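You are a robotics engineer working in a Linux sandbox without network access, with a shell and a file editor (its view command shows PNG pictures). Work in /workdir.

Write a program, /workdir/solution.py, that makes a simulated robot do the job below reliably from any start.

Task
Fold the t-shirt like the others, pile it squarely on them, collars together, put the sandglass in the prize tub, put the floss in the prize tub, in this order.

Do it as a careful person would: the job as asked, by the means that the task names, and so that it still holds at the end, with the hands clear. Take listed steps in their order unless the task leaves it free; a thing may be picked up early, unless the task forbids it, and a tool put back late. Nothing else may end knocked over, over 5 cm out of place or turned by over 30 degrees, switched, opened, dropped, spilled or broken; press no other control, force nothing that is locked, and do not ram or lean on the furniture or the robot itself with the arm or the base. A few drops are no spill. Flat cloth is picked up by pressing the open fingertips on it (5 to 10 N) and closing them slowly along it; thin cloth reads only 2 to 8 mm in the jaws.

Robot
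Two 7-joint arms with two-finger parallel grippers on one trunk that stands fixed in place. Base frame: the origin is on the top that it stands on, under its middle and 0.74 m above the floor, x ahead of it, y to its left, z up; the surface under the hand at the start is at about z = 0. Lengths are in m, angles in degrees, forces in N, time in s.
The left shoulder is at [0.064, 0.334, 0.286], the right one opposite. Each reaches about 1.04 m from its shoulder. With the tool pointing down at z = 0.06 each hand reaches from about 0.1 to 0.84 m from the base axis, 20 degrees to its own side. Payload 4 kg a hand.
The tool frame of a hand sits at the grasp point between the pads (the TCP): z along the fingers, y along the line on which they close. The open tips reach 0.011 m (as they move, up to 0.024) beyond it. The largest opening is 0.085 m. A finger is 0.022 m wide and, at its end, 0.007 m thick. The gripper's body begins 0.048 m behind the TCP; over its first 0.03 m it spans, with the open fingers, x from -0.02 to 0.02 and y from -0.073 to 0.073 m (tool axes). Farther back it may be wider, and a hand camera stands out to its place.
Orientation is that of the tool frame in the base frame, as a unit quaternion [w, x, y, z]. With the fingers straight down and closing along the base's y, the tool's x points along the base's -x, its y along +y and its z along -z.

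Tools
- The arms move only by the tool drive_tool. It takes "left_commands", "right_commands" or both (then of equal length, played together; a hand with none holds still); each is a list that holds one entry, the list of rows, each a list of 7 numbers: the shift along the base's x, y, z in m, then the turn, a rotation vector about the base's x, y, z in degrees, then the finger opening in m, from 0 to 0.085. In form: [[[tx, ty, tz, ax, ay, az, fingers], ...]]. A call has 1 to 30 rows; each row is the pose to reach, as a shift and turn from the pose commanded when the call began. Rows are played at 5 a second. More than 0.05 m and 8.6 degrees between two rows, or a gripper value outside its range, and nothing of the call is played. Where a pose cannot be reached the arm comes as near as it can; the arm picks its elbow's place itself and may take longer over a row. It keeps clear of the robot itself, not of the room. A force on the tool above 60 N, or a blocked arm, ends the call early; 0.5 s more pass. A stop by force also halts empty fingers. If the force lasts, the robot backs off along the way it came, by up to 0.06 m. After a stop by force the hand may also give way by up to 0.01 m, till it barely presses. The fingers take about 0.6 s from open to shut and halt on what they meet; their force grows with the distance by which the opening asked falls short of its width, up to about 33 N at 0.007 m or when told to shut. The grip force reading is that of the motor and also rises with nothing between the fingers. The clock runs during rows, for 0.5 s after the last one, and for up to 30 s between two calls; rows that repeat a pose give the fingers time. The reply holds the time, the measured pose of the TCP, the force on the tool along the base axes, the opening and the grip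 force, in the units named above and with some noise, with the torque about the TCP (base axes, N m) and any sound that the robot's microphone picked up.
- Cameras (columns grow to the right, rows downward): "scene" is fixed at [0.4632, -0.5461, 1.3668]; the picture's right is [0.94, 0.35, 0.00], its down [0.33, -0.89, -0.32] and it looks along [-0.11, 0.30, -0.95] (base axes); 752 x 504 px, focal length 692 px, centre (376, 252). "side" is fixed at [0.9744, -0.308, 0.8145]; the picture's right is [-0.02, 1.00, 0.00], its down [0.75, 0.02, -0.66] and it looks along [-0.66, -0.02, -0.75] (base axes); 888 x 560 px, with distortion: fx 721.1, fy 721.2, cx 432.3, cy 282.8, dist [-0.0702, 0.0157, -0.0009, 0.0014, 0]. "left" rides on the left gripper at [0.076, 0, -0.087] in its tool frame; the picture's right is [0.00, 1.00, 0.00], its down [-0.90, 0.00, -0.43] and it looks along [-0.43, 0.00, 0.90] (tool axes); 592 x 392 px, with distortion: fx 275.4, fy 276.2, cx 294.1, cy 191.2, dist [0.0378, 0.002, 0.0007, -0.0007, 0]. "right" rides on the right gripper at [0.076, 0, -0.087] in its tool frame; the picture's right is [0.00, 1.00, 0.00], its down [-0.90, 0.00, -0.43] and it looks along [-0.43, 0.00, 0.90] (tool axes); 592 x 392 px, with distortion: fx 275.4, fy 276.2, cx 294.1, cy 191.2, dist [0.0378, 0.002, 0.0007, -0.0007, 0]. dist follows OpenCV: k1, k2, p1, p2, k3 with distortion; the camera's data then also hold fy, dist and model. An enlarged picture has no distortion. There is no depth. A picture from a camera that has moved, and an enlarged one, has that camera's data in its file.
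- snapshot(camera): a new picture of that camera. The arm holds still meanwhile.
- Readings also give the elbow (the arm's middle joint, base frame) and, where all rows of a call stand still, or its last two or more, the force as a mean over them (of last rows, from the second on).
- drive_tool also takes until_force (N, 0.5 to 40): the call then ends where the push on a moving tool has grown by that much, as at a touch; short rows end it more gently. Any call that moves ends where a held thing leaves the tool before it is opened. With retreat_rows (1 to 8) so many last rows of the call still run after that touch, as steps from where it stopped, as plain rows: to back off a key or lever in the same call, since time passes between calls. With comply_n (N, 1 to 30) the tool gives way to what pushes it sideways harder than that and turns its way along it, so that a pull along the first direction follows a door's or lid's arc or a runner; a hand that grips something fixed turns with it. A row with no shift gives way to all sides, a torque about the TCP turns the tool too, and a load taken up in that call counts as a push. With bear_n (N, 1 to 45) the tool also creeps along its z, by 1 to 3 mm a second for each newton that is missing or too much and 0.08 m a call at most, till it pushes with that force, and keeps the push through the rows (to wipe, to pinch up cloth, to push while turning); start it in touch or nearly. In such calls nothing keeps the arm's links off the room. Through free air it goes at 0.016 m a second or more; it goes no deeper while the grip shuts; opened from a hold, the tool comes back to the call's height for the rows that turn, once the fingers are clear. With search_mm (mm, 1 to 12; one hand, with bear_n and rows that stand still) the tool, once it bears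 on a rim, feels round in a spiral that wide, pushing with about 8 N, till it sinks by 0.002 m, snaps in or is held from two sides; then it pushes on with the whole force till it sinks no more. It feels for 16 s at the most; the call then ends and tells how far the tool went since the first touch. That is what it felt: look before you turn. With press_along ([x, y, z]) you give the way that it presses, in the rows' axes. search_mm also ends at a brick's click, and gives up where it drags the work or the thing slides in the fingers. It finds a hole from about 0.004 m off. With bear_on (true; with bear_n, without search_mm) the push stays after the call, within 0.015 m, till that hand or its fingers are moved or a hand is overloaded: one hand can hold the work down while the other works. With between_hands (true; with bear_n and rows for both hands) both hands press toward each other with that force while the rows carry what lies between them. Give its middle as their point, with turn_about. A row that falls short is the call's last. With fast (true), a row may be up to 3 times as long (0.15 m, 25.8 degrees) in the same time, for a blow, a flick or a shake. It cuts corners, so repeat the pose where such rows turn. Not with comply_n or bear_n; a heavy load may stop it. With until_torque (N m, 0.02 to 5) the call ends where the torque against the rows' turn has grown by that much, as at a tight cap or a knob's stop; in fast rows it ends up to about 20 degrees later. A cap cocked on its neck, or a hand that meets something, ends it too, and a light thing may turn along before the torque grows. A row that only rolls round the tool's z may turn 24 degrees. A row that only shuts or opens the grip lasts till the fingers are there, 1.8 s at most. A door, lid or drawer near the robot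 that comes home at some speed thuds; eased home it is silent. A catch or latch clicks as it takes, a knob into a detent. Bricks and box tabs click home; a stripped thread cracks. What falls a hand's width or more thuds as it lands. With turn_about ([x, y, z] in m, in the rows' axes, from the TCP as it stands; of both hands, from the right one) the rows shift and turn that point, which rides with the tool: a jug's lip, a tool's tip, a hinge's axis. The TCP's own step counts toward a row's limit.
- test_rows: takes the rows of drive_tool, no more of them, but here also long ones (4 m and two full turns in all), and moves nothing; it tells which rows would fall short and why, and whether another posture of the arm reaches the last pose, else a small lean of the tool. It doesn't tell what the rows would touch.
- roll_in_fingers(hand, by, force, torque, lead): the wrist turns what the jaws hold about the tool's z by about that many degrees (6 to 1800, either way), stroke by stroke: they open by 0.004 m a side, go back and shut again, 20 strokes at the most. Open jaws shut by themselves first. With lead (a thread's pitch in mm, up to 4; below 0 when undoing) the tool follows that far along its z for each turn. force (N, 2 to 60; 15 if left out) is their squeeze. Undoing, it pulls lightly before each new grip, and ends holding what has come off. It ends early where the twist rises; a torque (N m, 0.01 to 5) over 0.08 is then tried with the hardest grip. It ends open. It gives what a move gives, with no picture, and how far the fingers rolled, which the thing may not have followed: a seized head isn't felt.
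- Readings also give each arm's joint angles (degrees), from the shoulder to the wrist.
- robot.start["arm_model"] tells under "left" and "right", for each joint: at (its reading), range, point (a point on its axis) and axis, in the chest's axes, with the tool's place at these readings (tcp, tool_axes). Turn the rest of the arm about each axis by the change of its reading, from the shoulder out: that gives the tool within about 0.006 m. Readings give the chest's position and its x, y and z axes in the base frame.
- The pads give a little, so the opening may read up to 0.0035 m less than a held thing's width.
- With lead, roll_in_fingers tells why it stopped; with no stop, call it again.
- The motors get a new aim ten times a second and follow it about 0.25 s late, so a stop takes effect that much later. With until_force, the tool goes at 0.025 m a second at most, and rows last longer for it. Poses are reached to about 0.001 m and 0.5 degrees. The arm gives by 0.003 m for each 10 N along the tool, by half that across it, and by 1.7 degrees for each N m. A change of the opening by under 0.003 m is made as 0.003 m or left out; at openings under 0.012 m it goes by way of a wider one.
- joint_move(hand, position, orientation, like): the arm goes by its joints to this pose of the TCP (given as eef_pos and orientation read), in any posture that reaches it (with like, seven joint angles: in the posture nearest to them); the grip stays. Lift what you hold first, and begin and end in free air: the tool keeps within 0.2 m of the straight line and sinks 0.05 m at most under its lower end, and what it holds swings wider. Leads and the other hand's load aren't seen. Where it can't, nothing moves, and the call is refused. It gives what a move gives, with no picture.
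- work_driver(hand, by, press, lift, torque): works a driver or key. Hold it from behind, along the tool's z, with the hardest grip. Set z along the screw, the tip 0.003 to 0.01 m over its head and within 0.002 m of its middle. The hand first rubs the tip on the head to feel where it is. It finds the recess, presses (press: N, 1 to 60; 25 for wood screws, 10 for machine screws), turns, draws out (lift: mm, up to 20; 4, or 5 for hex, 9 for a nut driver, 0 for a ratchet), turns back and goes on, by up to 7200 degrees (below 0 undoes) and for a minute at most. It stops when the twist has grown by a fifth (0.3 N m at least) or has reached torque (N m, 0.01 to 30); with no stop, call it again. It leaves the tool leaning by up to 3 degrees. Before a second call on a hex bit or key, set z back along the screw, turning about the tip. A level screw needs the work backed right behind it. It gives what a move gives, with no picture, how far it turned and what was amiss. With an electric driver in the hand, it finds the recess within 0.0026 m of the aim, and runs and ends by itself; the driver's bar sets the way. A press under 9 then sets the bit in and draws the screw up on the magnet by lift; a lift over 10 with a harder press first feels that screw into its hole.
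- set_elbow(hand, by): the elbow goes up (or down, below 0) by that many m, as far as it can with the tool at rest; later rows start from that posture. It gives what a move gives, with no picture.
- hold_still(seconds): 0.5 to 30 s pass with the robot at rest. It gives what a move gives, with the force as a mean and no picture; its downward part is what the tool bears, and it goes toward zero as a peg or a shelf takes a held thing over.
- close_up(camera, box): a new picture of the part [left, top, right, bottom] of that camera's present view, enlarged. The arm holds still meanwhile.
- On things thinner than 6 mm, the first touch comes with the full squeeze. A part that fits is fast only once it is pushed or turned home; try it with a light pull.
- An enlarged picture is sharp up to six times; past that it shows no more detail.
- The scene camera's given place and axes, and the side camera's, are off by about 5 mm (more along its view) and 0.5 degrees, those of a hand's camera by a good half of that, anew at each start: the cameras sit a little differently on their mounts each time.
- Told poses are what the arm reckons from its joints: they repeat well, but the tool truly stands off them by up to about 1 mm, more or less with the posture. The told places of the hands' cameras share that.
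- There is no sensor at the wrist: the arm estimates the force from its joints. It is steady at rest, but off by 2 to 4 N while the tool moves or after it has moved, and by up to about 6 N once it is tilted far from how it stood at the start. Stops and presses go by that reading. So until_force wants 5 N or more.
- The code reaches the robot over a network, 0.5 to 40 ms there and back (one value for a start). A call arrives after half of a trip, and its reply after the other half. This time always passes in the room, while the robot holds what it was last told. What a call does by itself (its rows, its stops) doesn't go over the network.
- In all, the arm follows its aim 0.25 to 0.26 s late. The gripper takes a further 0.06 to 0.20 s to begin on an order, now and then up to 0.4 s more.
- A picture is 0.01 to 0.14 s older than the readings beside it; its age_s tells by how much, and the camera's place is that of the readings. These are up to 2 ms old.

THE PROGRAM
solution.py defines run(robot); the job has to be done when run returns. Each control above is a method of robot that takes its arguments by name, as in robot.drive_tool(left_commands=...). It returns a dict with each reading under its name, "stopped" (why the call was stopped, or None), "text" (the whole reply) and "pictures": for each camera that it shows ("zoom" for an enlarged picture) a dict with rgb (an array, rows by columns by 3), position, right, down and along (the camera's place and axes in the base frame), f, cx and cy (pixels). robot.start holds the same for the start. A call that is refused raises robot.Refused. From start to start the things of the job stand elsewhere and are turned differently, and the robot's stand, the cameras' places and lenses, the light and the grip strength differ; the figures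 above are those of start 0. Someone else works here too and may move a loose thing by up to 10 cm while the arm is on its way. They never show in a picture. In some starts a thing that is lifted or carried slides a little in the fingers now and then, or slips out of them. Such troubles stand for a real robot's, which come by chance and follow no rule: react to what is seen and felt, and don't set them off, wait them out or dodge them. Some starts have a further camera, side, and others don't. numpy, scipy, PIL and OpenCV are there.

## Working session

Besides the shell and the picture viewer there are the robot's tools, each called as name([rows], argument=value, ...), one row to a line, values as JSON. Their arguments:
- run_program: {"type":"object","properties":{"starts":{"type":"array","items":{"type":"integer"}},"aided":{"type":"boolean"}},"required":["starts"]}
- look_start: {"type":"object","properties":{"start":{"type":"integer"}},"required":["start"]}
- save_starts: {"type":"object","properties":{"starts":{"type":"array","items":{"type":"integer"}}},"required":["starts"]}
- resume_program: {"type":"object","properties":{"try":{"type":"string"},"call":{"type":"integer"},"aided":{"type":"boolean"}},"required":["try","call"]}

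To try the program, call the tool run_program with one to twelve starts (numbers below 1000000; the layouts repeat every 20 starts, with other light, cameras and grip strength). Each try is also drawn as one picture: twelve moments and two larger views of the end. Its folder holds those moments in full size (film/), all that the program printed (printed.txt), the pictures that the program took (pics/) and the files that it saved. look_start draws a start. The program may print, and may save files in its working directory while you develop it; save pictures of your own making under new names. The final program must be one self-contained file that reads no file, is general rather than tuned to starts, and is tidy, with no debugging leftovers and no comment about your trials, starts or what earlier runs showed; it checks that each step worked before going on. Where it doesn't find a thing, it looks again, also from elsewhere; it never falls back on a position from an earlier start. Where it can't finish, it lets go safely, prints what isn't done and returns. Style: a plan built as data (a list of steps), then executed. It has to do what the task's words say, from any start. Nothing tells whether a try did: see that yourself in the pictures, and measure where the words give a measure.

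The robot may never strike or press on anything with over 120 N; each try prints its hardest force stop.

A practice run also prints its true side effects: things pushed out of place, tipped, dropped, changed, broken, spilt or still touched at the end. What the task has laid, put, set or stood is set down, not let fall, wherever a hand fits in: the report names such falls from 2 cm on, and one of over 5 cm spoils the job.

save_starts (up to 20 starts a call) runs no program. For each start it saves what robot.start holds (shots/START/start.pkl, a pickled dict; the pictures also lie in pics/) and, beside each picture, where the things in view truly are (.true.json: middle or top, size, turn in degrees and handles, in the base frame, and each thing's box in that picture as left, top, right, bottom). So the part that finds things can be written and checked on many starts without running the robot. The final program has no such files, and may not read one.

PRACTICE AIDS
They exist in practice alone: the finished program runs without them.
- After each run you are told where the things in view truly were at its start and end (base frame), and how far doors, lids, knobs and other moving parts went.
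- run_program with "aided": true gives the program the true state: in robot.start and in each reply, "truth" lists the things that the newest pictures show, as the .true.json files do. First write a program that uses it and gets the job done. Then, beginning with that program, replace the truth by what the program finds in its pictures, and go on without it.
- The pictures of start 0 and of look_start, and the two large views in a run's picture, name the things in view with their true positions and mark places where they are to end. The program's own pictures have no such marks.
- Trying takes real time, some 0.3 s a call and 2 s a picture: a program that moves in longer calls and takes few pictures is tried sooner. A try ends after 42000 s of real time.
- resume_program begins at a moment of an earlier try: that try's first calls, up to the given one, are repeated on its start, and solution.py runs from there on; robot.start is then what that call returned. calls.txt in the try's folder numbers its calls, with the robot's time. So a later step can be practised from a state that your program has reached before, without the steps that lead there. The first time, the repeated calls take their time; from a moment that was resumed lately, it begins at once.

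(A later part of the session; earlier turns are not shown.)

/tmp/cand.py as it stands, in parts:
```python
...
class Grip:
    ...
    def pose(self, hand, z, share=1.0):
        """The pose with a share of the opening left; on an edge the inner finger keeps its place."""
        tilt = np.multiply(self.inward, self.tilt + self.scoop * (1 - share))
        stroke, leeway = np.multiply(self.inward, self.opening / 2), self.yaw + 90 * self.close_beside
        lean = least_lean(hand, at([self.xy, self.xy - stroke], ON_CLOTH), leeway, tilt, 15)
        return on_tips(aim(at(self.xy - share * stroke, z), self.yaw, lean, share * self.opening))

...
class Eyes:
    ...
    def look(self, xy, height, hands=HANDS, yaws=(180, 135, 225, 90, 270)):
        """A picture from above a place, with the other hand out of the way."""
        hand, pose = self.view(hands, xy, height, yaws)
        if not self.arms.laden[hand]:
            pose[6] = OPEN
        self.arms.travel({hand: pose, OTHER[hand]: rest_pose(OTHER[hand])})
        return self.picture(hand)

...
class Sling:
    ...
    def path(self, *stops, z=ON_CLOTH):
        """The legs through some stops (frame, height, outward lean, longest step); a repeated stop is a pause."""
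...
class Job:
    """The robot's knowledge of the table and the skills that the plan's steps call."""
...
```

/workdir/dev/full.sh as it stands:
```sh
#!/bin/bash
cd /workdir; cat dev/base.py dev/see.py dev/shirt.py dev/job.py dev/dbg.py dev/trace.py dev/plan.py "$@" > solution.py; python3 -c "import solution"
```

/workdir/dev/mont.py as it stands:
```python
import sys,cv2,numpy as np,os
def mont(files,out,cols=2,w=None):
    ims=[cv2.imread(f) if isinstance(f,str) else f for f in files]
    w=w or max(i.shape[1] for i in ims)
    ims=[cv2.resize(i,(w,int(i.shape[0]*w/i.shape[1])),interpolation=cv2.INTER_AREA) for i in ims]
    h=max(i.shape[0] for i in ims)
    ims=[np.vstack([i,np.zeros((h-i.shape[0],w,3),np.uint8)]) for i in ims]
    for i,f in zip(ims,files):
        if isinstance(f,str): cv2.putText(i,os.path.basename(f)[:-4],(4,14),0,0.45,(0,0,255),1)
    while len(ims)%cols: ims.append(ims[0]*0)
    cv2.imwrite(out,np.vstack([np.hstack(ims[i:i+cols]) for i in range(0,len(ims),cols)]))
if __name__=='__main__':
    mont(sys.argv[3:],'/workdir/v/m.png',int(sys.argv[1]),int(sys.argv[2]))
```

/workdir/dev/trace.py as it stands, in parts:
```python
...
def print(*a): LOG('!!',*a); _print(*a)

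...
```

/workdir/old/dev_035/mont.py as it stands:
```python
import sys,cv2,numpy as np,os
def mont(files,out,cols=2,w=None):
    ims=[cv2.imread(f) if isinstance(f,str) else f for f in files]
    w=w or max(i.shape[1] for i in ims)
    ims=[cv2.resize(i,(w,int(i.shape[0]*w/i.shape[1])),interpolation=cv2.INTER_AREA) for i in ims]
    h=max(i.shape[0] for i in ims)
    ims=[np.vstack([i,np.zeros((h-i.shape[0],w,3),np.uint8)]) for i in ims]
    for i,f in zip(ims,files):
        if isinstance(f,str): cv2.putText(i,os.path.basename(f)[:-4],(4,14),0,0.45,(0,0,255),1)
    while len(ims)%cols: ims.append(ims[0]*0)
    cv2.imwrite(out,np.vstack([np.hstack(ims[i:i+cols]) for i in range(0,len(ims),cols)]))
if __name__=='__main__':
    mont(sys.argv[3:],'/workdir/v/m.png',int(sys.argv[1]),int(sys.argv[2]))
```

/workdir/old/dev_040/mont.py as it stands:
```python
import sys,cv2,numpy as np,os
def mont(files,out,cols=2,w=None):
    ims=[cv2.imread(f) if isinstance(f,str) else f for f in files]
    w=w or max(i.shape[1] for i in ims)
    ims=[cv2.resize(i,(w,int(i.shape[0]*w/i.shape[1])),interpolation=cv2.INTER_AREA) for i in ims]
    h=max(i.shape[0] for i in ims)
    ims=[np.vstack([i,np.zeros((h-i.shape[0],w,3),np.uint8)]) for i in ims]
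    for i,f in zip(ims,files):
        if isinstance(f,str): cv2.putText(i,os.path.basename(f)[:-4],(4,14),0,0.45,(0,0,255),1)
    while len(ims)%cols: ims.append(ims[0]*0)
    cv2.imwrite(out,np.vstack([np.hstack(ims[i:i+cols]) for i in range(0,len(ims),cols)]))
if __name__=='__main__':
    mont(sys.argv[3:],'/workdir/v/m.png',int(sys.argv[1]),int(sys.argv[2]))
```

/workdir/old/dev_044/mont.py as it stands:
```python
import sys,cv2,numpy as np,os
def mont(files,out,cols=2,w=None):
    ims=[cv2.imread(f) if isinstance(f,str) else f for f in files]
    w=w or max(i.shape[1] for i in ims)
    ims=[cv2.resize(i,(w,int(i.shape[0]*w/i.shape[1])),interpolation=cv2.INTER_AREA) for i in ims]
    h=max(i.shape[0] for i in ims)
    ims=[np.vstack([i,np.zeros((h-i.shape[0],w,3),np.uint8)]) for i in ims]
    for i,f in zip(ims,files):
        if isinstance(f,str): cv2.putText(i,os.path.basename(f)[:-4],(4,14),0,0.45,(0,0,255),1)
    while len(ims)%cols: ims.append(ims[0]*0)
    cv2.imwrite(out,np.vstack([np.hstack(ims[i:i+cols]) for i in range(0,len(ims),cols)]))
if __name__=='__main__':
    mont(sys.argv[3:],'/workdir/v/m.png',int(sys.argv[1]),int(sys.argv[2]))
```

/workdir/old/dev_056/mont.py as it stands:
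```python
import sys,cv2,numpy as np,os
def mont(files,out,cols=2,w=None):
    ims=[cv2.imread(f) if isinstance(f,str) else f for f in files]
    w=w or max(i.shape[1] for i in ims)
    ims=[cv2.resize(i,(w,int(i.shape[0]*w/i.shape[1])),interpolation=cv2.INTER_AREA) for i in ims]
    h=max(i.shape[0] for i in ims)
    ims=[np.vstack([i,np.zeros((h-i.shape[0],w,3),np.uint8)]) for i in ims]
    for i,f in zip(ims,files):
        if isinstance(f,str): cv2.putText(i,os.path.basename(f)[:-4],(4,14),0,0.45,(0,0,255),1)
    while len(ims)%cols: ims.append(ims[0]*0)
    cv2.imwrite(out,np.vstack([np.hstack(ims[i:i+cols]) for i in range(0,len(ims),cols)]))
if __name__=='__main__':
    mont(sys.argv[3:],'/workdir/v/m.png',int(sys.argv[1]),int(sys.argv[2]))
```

```bash
cd /workdir; cat > dev/e18.py <<'EOF'
def run(robot):
    job=Job(robot); print({h:np.round(p,3) for h,p in job.arms.pose.items()})
    job.eyes.look(np.array([0.3434,0.0793]),0.63); print(job.arms.last['text'])
EOF
dev/full.sh dev/e18.py
python3 - <<'EOF'
import glob,sys
sys.path.insert(0,'dev')
from mont import mont
a=sorted(glob.glob('runs/056_start307/pics/*zoom.png')); b=sorted(glob.glob('runs/056_start314/pics/*zoom.png'))
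print(len(a),len(b))
mont(a[-30:-18]+b[-12:],'v/m.png',6,320)
EOF
```

```text
34 39
```

resume_program(try="056_start317", call=215)

```text
start 317: the program ran to its end; ended at 376 s after 3 calls; force stops 0; side effects: none; picture: runs/059_start317/film.png
truly, at the start (base frame, m): orange t-shirt middle [0.47, 0.067, 0.035], its own corners (two of the hem, then the upper outer ends) [[0.463, 0.023, 0.001], [0.443, 0.073, 0.002], [0.461, 0.183, 0.001], [0.528, 0.027, 0.001]], the middle of its top edge [0.471, 0.097, 0.056], 18% lying open; sandglass middle [0.609, -0.221, 0.041], turned 104.0 degrees; prize tub top [0.435, -0.248, 0.006], turned 74.0 degrees; floss middle [0.594, -0.161, 0.027], turned 104.0 degrees; prize tub middle [0.435, -0.248, 0.019], turned 74.0 degrees; white gift tray middle [0.601, -0.188, 0.006], turned 104.0 degrees
truly, at the end (base frame, m): orange t-shirt middle [0.363, 0.105, 0.006], its own corners (two of the hem, then the upper outer ends) [[0.159, -0.004, 0.012], [0.112, 0.167, 0.008], [0.409, 0.266, 0.001], [0.463, 0.069, 0.022]], the middle of its top edge [0.565, 0.125, 0.002], 73% lying open; sandglass middle [0.609, -0.221, 0.041], turned 104.0 degrees; prize tub top [0.435, -0.248, 0.006], turned 74.0 degrees; floss middle [0.594, -0.161, 0.027], turned 104.0 degrees; folded orange t-shirt middle [0.494, 0.514, 0.041], turned 107.0 degrees; folded orange t-shirt middle [0.496, 0.507, 0.02], turned 104.0 degrees; white pile board middle [0.498, 0.512, 0.005], turned 105.0 degrees
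truly, parts that move: lab mailer left inner wall turns from 90 (shut) to 0 (open) degrees: 0 at the start, 0 to 0 on the way, 0 at the end
{'left': array([ 1.68000e-01,  1.10000e-02,  1.58000e-01,  1.94818e+02,
       -1.43000e-01,  2.12000e-01,  2.40000e-02]), 'right': array([ 4.31000e-01,  1.18000e-01,  1.56000e-01,  1.95061e+02,
       -5.38000e-01, -3.02000e-01,  2.40000e-02])}
clock: 375.6
left_eef_pos: [0.4603, 0.3708, 0.2597]
left_orientation: [0.002, 1.0, 0.001, -0.001]
left_ft_force: [-0.3, 0.5, 0.7]
left_ft_torque: [-0.21, 0.2, -0.09]
left_opening: 0.0235
left_finger_force: 0.1
left_joint angles: [14.3, 16.2, 26.6, 97.9, -7.9, 67.8, 14.3]
left_elbow: [0.178, 0.3059, 0.689]
right_eef_pos: [0.3035, 0.04, 0.5297]
right_orientation: [-0.041, 0.919, 0.38, 0.097]
right_ft_force: [0.9, -0.2, -0.9]
right_ft_torque: [0.03, 0.23, 0.14]
right_opening: 0.0853
right_finger_force: 0.1
right_joint angles: [45.0, 14.5, -21.4, 50.2, 9.6, 104.5, -17.0]
right_elbow: [0.1372, -0.261, 0.6941]
left joints allow a turn about the tool's z of: [170.0, -220.0]
right joints allow a turn about the tool's z of: [160.0, -200.0]
chest position: [-0.0001, 0.0, 0.2859]
chest axes: [[1.0, 0.0, 0.0], [0.0, 1.0, 0.0], [0.0, 0.0, 1.0]]
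```

```bash
cd /workdir; cat dev/base.py dev/see.py dev/shirt.py dev/job.py dev/plan.py > solution.py; cat runs/059_start317/log.txt | cut -c1-250; tail -6 runs/059_start317/calls.txt
```

```text
!! {'left': array([ 1.68000e-01,  1.10000e-02,  1.58000e-01,  1.94818e+02,
       -1.43000e-01,  2.12000e-01,  2.40000e-02]), 'right': array([ 4.31000e-01,  1.18000e-01,  1.56000e-01,  1.95061e+02,
       -5.38000e-01, -3.02000e-01,  2.40000e-02])}
  pic 1 right [0.344 0.079 0.628]
!! clock: 375.6
left_eef_pos: [0.4603, 0.3708, 0.2597]
left_orientation: [0.002, 1.0, 0.001, -0.001]
left_ft_force: [-0.3, 0.5, 0.7]
left_ft_torque: [-0.21, 0.2, -0.09]
left_opening: 0.0235
left_finger_force: 0.1
left_joint angles: [14.3, 16.2, 26.6, 97.9, -7.9, 67.8, 14.3]
left_elbow: [0.178, 0.3059, 0.689]
right_eef_pos: [0.3035, 0.04, 0.5297]
right_orientation: [-0.041, 0.919, 0.38, 0.097]
right_ft_force: [0.9, -0.2, -0.9]
right_ft_torque: [0.03, 0.23, 0.14]
right_opening: 0.0853
right_finger_force: 0.1
right_joint angles: [45.0, 14.5, -21.4, 50.2, 9.6, 104.5, -17.0]
right_elbow: [0.1372, -0.261, 0.6941]
left joints allow a turn about the tool's z of: [170.0, -220.0]
right joints allow a turn about the tool's z of: [160.0, -200.0]
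chest position: [-0.0001, 0.0, 0.2859]
chest axes: [[1.0, 0.0, 0.0], [0.0, 1.0, 0.0], [0.0, 0.0, 1.0]]
213 367.0 s drive_tool
214 368.9 s drive_tool
215 371.8 s drive_tool
216 371.9 s test_rows
217 375.6 s drive_tool
218 375.6 s close_up
```

View /workdir/v/m.png

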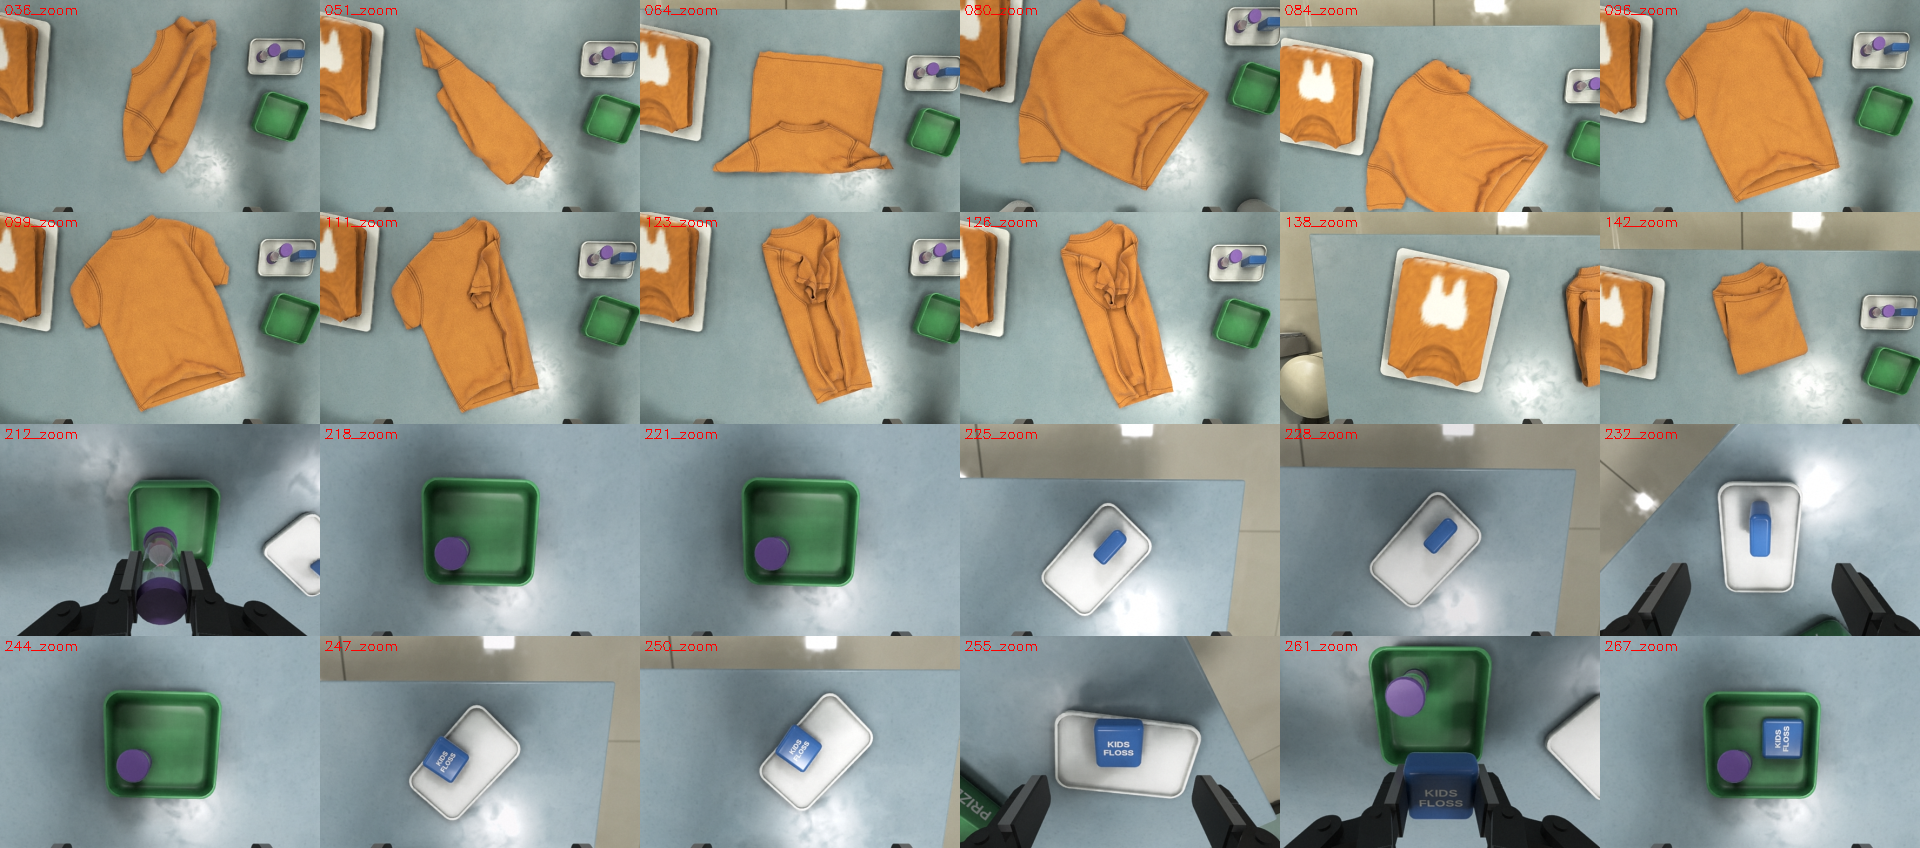

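```bash
cd /workdir && cat dev/base.py dev/see.py dev/shirt.py dev/job.py dev/plan.py | diff - solution.py && echo same; python3 -c "import solution" && echo ok; awk 'length>120' solution.py; wc -l solution.py; grep -n "open(\|imwrite\|save\|truth\|DEBUG\|trace" solution.py; cp solution.py old/clean_060.py
```

```text
same
ok
1460 solution.py
```

```bash
cd /workdir && sed -n 1,420p solution.py
```

```text
"""Spreads and folds a crumpled t-shirt, piles it, and puts the sandglass and the floss in the prize tub."""
import contextlib
import itertools
import math
from dataclasses import dataclass, replace

import cv2
import numpy as np
from scipy import ndimage, optimize
from scipy.spatial.transform import Rotation

HANDS = ("left", "right")
SIDE = {"left": 1, "right": -1}
OTHER = {"left": "right", "right": "left"}
SHOULDER = {"left": np.array([0.06, 0.33, 0.286]), "right": np.array([0.06, -0.33, 0.286])}
UPPER_ARM, FOREARM, WRIST_TO_TCP = 0.421, 0.314, 0.31
CAMERA_ON_TOOL = np.array([0.076, 0.0, -0.087])
OPEN = 0.085
GIVE = 0.0006           # how far a pressing hand stands off its aim, for each newton
TIP = 0.024             # how far the shut fingertips stand beyond the TCP
UP = np.array([0.0, 0.0, 1.0])


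class Trouble(Exception):
    """A step did not go as planned and may be tried again."""


class Spoiled(Trouble):
    """The shirt has to be spread anew."""


# ---------------------------------------------------------------- geometry

def norm(v):
    return np.linalg.norm(v, axis=-1)


def unit(v):
    v = np.asarray(v, float)
    return v / np.maximum(norm(v), 1e-9)[..., None]


def heading(v):
    return math.degrees(math.atan2(v[1], v[0]))


def toward(angle):
    return np.stack([np.cos(np.radians(angle)), np.sin(np.radians(angle))], -1)


def leftward(v):
    return np.stack([-v[..., 1], v[..., 0]], -1)


def wrap(angle, period=360.0):
    return (angle + period / 2) % period - period / 2


def at(xy, z):
    xy = np.asarray(xy, float)
    return np.concatenate([xy[..., :2], np.broadcast_to(z, xy.shape[:-1])[..., None]], -1)


def outline_points(corners, spacing):
    corners = np.asarray(corners, float)
    return np.vstack([np.linspace(p, q, max(1, round(norm(q - p) / spacing)), endpoint=False)
                      for p, q in zip(corners, np.roll(corners, -1, 0))])


def inner_points(corners, spacing):
    corners = np.float32(corners)
    grid = itertools.product(*(np.arange(low, high, spacing) for low, high in zip(corners.min(0), corners.max(0))))
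    return np.array([p for p in grid if cv2.pointPolygonTest(corners, (float(p[0]), float(p[1])), False) > 0])


def rectangle(x0, x1, y0, y1):
    return np.array([(x0, y0), (x1, y0), (x1, y1), (x0, y1)])


def mirrored(half):
    half = np.asarray(half, float)
    return np.vstack([half, half[::-1] * (1, -1)])


@dataclass
class Frame:
    """A place and a heading on the table."""
    origin: np.ndarray
    angle: float

    def world(self, local):
        u, local = toward(self.angle), np.asarray(local, float)
        return self.origin + local[..., :1] * u + local[..., 1:2] * leftward(u)

    def local(self, world):
        u, d = toward(self.angle), np.asarray(world, float)[..., :2] - self.origin
        return np.stack([d @ u, d @ leftward(u)], -1)

    def ahead(self, distance):
        return Frame(self.world((distance, 0.0)), self.angle)


TABLE = Frame(np.zeros(2), 0.0)


# ---------------------------------------------------------------- reach
# A pose is [x, y, z, yaw, lean_x, lean_y, opening]: fingers down, turned by yaw (never wrapped, so that it
# follows the wrist's roll), then the tips swung toward the lean vector by its length in degrees.

def aim(pos=None, yaw=None, lean=None, grip=None):
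    """A pose in which whatever is left out stays as it is."""
    pose = np.full(7, np.nan)
    for part, value in ((slice(0, 3), pos), (3, yaw), (slice(4, 6), lean), (6, grip)):
        if value is not None:
            pose[part] = value
    return pose


def swing(lean):
    return Rotation.from_rotvec([lean[1], -lean[0], 0.0], degrees=True)


def tool_rotation(pose):
    return swing(pose[4:6]) * Rotation.from_euler("yz", [180, pose[3]], degrees=True)


def outward(hand, pos):
    return heading(np.asarray(pos[:2]) - SHOULDER[hand][:2])


def skeleton(hand, tcp, lean):
    """Elbow, wrist and tool direction of an arm with its elbow up."""
    tilt = np.radians(norm(lean))
    tool = at(unit(lean) * np.sin(tilt)[..., None], -np.cos(tilt))
    wrist = tcp - WRIST_TO_TCP * tool
    span = np.clip(norm(wrist - SHOULDER[hand]), 0.15, UPPER_ARM + FOREARM - 1e-3)[..., None]
    along = unit(wrist - SHOULDER[hand])
    foot = (UPPER_ARM ** 2 - FOREARM ** 2 + span ** 2) / (2 * span)
    rise = unit(UP - along * along[..., 2:]) * np.sqrt(np.maximum(UPPER_ARM ** 2 - foot ** 2, 0))
    return SHOULDER[hand] + along * foot + rise, wrist, tool


def strain(hand, tcp, lean=(0.0, 0.0)):
    """By about how many metres a pose lies outside the arm's easy reach."""
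    elbow, wrist, tool = skeleton(hand, np.asarray(tcp, float), np.asarray(lean, float))
    span = norm(wrist - SHOULDER[hand])
    bend = np.degrees(np.arccos(np.clip((unit(wrist - elbow) * tool).sum(-1), -1, 1)))
    elbow_out = ((elbow - SHOULDER[hand])[..., :2] * unit((wrist - SHOULDER[hand])[..., :2])).sum(-1)
    return (np.maximum(0.256 - span, 0) + np.maximum(span - 0.70, 0) + 0.003 * np.maximum(bend - 108, 0)
            + 0.7 * np.maximum(0.04 - elbow_out, 0))


def least_lean(hand, tcp, direction=None, wish=(0.0, 0.0), most=70):
    """The lean nearest to the wish, varied along one direction, that brings one or more places into easy reach."""
    places, change = np.reshape(tcp, (-1, 1, 3)), np.arange(-most, most + 1.0)
    direction = outward(hand, places[0, 0]) if direction is None else direction
    leans = np.asarray(wish) + change[:, None] * toward(direction)
    return leans[np.argmin(strain(hand, places, leans).max(0) + 2e-4 * np.abs(change))]


def within_wrist(hand, pos, yaw):
    return float(np.clip(yaw, outward(hand, pos) + 15, outward(hand, pos) + 345))


def easy(hand, tcp, yaw, grip=None, lean=0.0):
    """A pose at this place, as near to the yaw and the outward lean as the arm easily allows."""
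    wish = lean * toward(outward(hand, tcp))
    return aim(tcp, within_wrist(hand, tcp, yaw), least_lean(hand, tcp, wish=wish), grip)


def rest_pose(hand, x=0.46):
    return aim((x, SIDE[hand] * 0.37, 0.26), 180.0, (0.0, 0.0))


def on_tips(pose):
    """The pose shifted so that the fingertips come under the place where the TCP was."""
    return pose - np.r_[TIP * np.sin(np.radians(pose[4:6])), np.zeros(5)]


def arm_gap(left_tcp, right_tcp):
    """The least distance between the middle lines of the two arms, with the fingers down."""
    chains = []
    for hand, tcp in zip(HANDS, (left_tcp, right_tcp)):
        elbow, wrist, _ = skeleton(hand, tcp, np.zeros(2))
        joints = [SHOULDER[hand] + 0 * tcp, elbow, wrist, tcp]
        chains.append(np.stack([p + (q - p) * k for p, q in zip(joints, joints[1:]) for k in (0, 0.33, 0.67)], -2))
    return norm(chains[0][..., :, None, :] - chains[1][..., None, :, :]).min((-1, -2))


def effort(frame, stations):
    """How awkward some (weight, height, {hand: point in the frame}) stations are for the arms."""
    total = 0.0
    for weight, z, points in stations:
        tcp = {hand: at(frame.world(point), z) for hand, point in points.items()}
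        for hand, place in tcp.items():
            out = unit((place - SHOULDER[hand])[..., :2])
            leans = (-10, 10, 30) if z > 0.2 else (0,)
            total = total + weight * np.min([strain(hand, place, lean * out) for lean in leans], 0)
        if len(tcp) == 2:
            wanted = np.minimum(0.17, norm(tcp["left"] - tcp["right"]) - 0.005)
            total = total + np.maximum(wanted - arm_gap(tcp["left"], tcp["right"]), 0)
    return total


def best_yaw(hand, yaw, stations, period=180.0):
    """The equivalent yaw that keeps the wrist farthest from its stop at all (place, added turn) stations."""
    options = yaw % period + period * np.arange(-2, 2 + 720 // period)
    off = [np.abs(options + turn - outward(hand, pos) - 180) for pos, turn in stations]
    return float(options[np.argmin(np.max(off, 0))])


# ---------------------------------------------------------------- motion

class Arms:
    """Plays absolute poses through drive_tool and keeps track of what was commanded."""

    def __init__(self, robot):
        self.robot, self.last, self.pose = robot, robot.start, {}
        self.laden = dict.fromkeys(HANDS, False)
        for hand in HANDS:
            opening = self.opening(hand)
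            self.pose[hand] = aim(grip=min(OPEN, opening) if opening > 0.015 else 0.0)
            self.sync(hand, anew=True)

    def opening(self, hand):
        return self.last[hand + "_opening"]

    def position(self, hand):
        return np.array(self.last[hand + "_eef_pos"], float)

    def sync(self, hand, anew=False):
        w, x, y, z = self.last[hand + "_orientation"]
        rotation, pose = Rotation.from_quat([x, y, z, w]), self.pose[hand]
        tool = rotation.apply(UP)
        pose[:3] = self.position(hand)
        pose[4:6] = unit(tool[:2]) * math.degrees(math.acos(np.clip(-tool[2], -1, 1)))
        if anew:
            pose[3] = outward(hand, pose) + 180 - SIDE[hand] * self.last[hand + "_joint angles"][6]
        pose[3] += wrap(heading((swing(pose[4:6]).inv() * rotation).apply([-1, 0, 0])) - pose[3])

    def rows(self, hand, track):
        start = self.pose[hand]
        back = tool_rotation(start).inv()
        return [[np.r_[p[:3] - start[:3], (tool_rotation(p) * back).as_rotvec(degrees=True), p[6]].tolist()
                 for p in track]]

    def tracks(self, legs, fast):
        now = {h: self.pose[h].copy() for h in HANDS if any(h in leg for leg in legs)}
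        tracks = {h: [] for h in now}
        longest, widest = (0.12, 20.0) if fast else (0.045, 7.0)
        for leg in legs:
            goal = {h: np.where(np.isnan(leg.get(h, aim())), now[h], leg.get(h, aim())) for h in now}
            count = max(leg.get("rows", 1), *(
                math.ceil(max(norm((goal[h] - now[h])[:3]) / min(longest, leg.get("step", longest)),
                              norm((goal[h] - now[h])[3:6]) / widest)) for h in now))
            for h in now:
                track = np.linspace(now[h], goal[h], count + 1)[1:]
                track[:, 6] = goal[h][6]
                tracks[h].extend(track)
            now = goal
        return tracks

    def commands(self, tracks):
        return {hand + "_commands": self.rows(hand, track) for hand, track in tracks.items()}

    def move(self, *legs, fast=False, **options):
        """Plays legs of the form {hand: pose, "rows": least rows, "step": longest row}; tells if it got there."""
        tracks = self.tracks(legs, fast)
        if fast:
            options["fast"] = True
        for first in range(0, len(next(iter(tracks.values()))), 30):
            part = {hand: track[first:first + 30] for hand, track in tracks.items()}
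            self.last = self.robot.drive_tool(**self.commands(part), **options)
            short = any(norm(self.position(hand) - track[-1][:3]) > 0.012 for hand, track in part.items())
            for hand, track in part.items():
                self.pose[hand] = track[-1].copy()
                if short or self.last["stopped"] or "bear_n" in options:
                    self.sync(hand)
                    self.pose[hand][2] -= GIVE * options.get("bear_n", 0)
            if short or self.last["stopped"]:
                return False
        return True

    def verdict(self, *legs):
        """What the robot says of a path, without moving."""
        tracks = self.tracks(legs, fast=True)
        count = len(next(iter(tracks.values())))
        picks = np.linspace(0, count - 1, min(count, 30)).round().astype(int)
        commands = self.commands({hand: np.array(track)[picks] for hand, track in tracks.items()})
        try:
            return self.robot.test_rows(**commands)["text"]
        except self.robot.Refused:
            return "it would fall short"

    def reaches(self, *legs):
        return "fall short" not in self.verdict(*legs)

    def berth(self, legs):
        """About how near the arms and their cameras come to each other on a path."""
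        tracks = self.tracks([*legs, dict.fromkeys(HANDS, aim())], fast=False)
        parts = [np.zeros(3), CAMERA_ON_TOOL * (1, 0, 0)]
        left, right = (np.array([p[:3] + tool_rotation(p).apply(parts) for p in tracks[hand]]) for hand in HANDS)
        return arm_gap(left[:, None], right[:, :, None]).min()

    def go_to(self, goals):
        """Takes the hands straight to their poses unless the robot would meet itself on the way;
        where they would pass closely, one of them first makes way."""
        ways = [[goals]] + [[{hand: rest_pose(hand, x)}, goals] for hand in goals for x in (0.46, 0.6)]
        legs = max(ways, key=lambda way: min(self.berth(way), 0.17) - 0.005 * len(way))
        return "would meet" not in self.verdict(*legs) and self.move(*legs, {hand: aim() for hand in goals}, fast=True)

    def repose(self, hand, pose):
        """Takes an empty hand to a pose by its joints, into the plain elbow-up posture."""
        x, y, z, w = tool_rotation(pose).as_quat()
        out = outward(hand, pose)
        like = [-SIDE[hand] * out, 20, 0, 80, 0, 80, SIDE[hand] * (180 + out - pose[3])]
        try:
            self.last = self.robot.joint_move(hand=hand, position=pose[:3].tolist(), orientation=[w, x, y, z],
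                                              like=like)
        except self.robot.Refused:
            return
        self.sync(hand, anew=True)

    def raise_elbow(self, hand):
        pose = self.pose[hand]
        droop = skeleton(hand, pose[:3], pose[4:6])[0][2] - self.last[hand + "_elbow"][2]
        if droop > 0.015:
            with contextlib.suppress(self.robot.Refused):
                self.last = self.robot.set_elbow(hand=hand, by=float(droop))

    def travel(self, goals):
        """Takes the hands through free air to full poses, mending an awkward posture on the way."""
        arrived = self.go_to(goals)
        for hand, pose in goals.items():
            self.raise_elbow(hand)
            joints = self.last[hand + "_joint angles"]
            if abs(joints[2]) > 70 or joints[1] < -15 or norm(self.position(hand) - pose[:3]) > 0.012:
                self.repose(hand, pose)
                arrived = False
        arrived = arrived or self.go_to(goals)
        for hand in goals:
            self.pose[hand][:3] = self.position(hand)
        return arrived


# ---------------------------------------------------------------- top views
# A top view is the table seen from straight above: rows run along x, columns along y.

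RES = 0.001
MAP_CORNER, MAP_SHAPE = np.array([0.0, -0.75]), (850, 1500)
CLEAR_BOX = [106, 0, 482, 234]      # the part of a hand camera's picture that open fingers leave free
NEAR_BOX = [106, 40, 482, 340]      # the part that shows what lies under the fingers


def to_cell(xy):
    return (np.asarray(xy)[..., :2] - MAP_CORNER) / RES


def to_table(cell):
    return np.asarray(cell) * RES + MAP_CORNER


def sample(image, xy, order=0):
    return ndimage.map_coordinates(image, np.moveaxis(to_cell(xy), -1, 0), order=order, mode="nearest")


def painted(polygon):
    mask = np.zeros(MAP_SHAPE, np.uint8)
    cv2.fillPoly(mask, [np.round(to_cell(polygon)[:, ::-1]).astype(np.int32)], 1)
    return mask > 0


def distance_to(mask):
    return cv2.distanceTransform((~mask).astype(np.uint8), cv2.DIST_L2, 5) * RES


def points_of(mask):
    return to_table(np.argwhere(mask))


def area_of(mask):
    return np.count_nonzero(mask) * RES ** 2


def contour_of(mask):
    contours = cv2.findContours(mask.astype(np.uint8), cv2.RETR_EXTERNAL, cv2.CHAIN_APPROX_NONE)[0]
    return to_table(max(contours, key=cv2.contourArea)[:, 0, ::-1])


def blobs(mask, least_area):
    """The connected parts of a mask, largest first."""
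    count, labels, stats, _ = cv2.connectedComponentsWithStats(mask.astype(np.uint8))
    order = sorted(range(1, count), key=lambda k: -stats[k, cv2.CC_STAT_AREA])
    return [labels == k for k in order if stats[k, cv2.CC_STAT_AREA] * RES ** 2 >= least_area]


def enclosing_box(points):
    """The least rectangle round some points: its frame, x along the long side, and its two sides."""
    (x, y), (a, b), angle = cv2.minAreaRect(np.asarray(points, np.float32) * 1000)
    return Frame(np.array([x, y]) / 1000, angle if a >= b else angle + 90), max(a, b) / 1000, min(a, b) / 1000


def top_view(pictures, z=0.0):
    """Maps enlarged pictures onto the level z; gives colours and where they are known. Earlier pictures win."""
    rgb, seen = np.zeros(MAP_SHAPE + (3,), np.uint8), np.zeros(MAP_SHAPE, bool)
    for p in pictures:
        lens = np.array([[p["f"], 0, p["cx"]], [0, p["f"], p["cy"]], [0, 0, 1]])
        plane = np.column_stack([[0, RES, 0], [RES, 0, 0], at(MAP_CORNER, z) - p["position"]])
        warp = lens @ np.array([p["right"], p["down"], p["along"]]) @ plane
        flags = cv2.INTER_LINEAR | cv2.WARP_INVERSE_MAP
        layer, inside = (cv2.warpPerspective(image, warp, MAP_SHAPE[::-1], flags=flags)
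                         for image in (p["rgb"], np.full(p["rgb"].shape[:2], 255, np.uint8)))
        new = (inside == 255) & ~seen
        rgb[new], seen = layer[new], seen | new
    return rgb, seen


def filled(mask):
    return painted(contour_of(mask))
```

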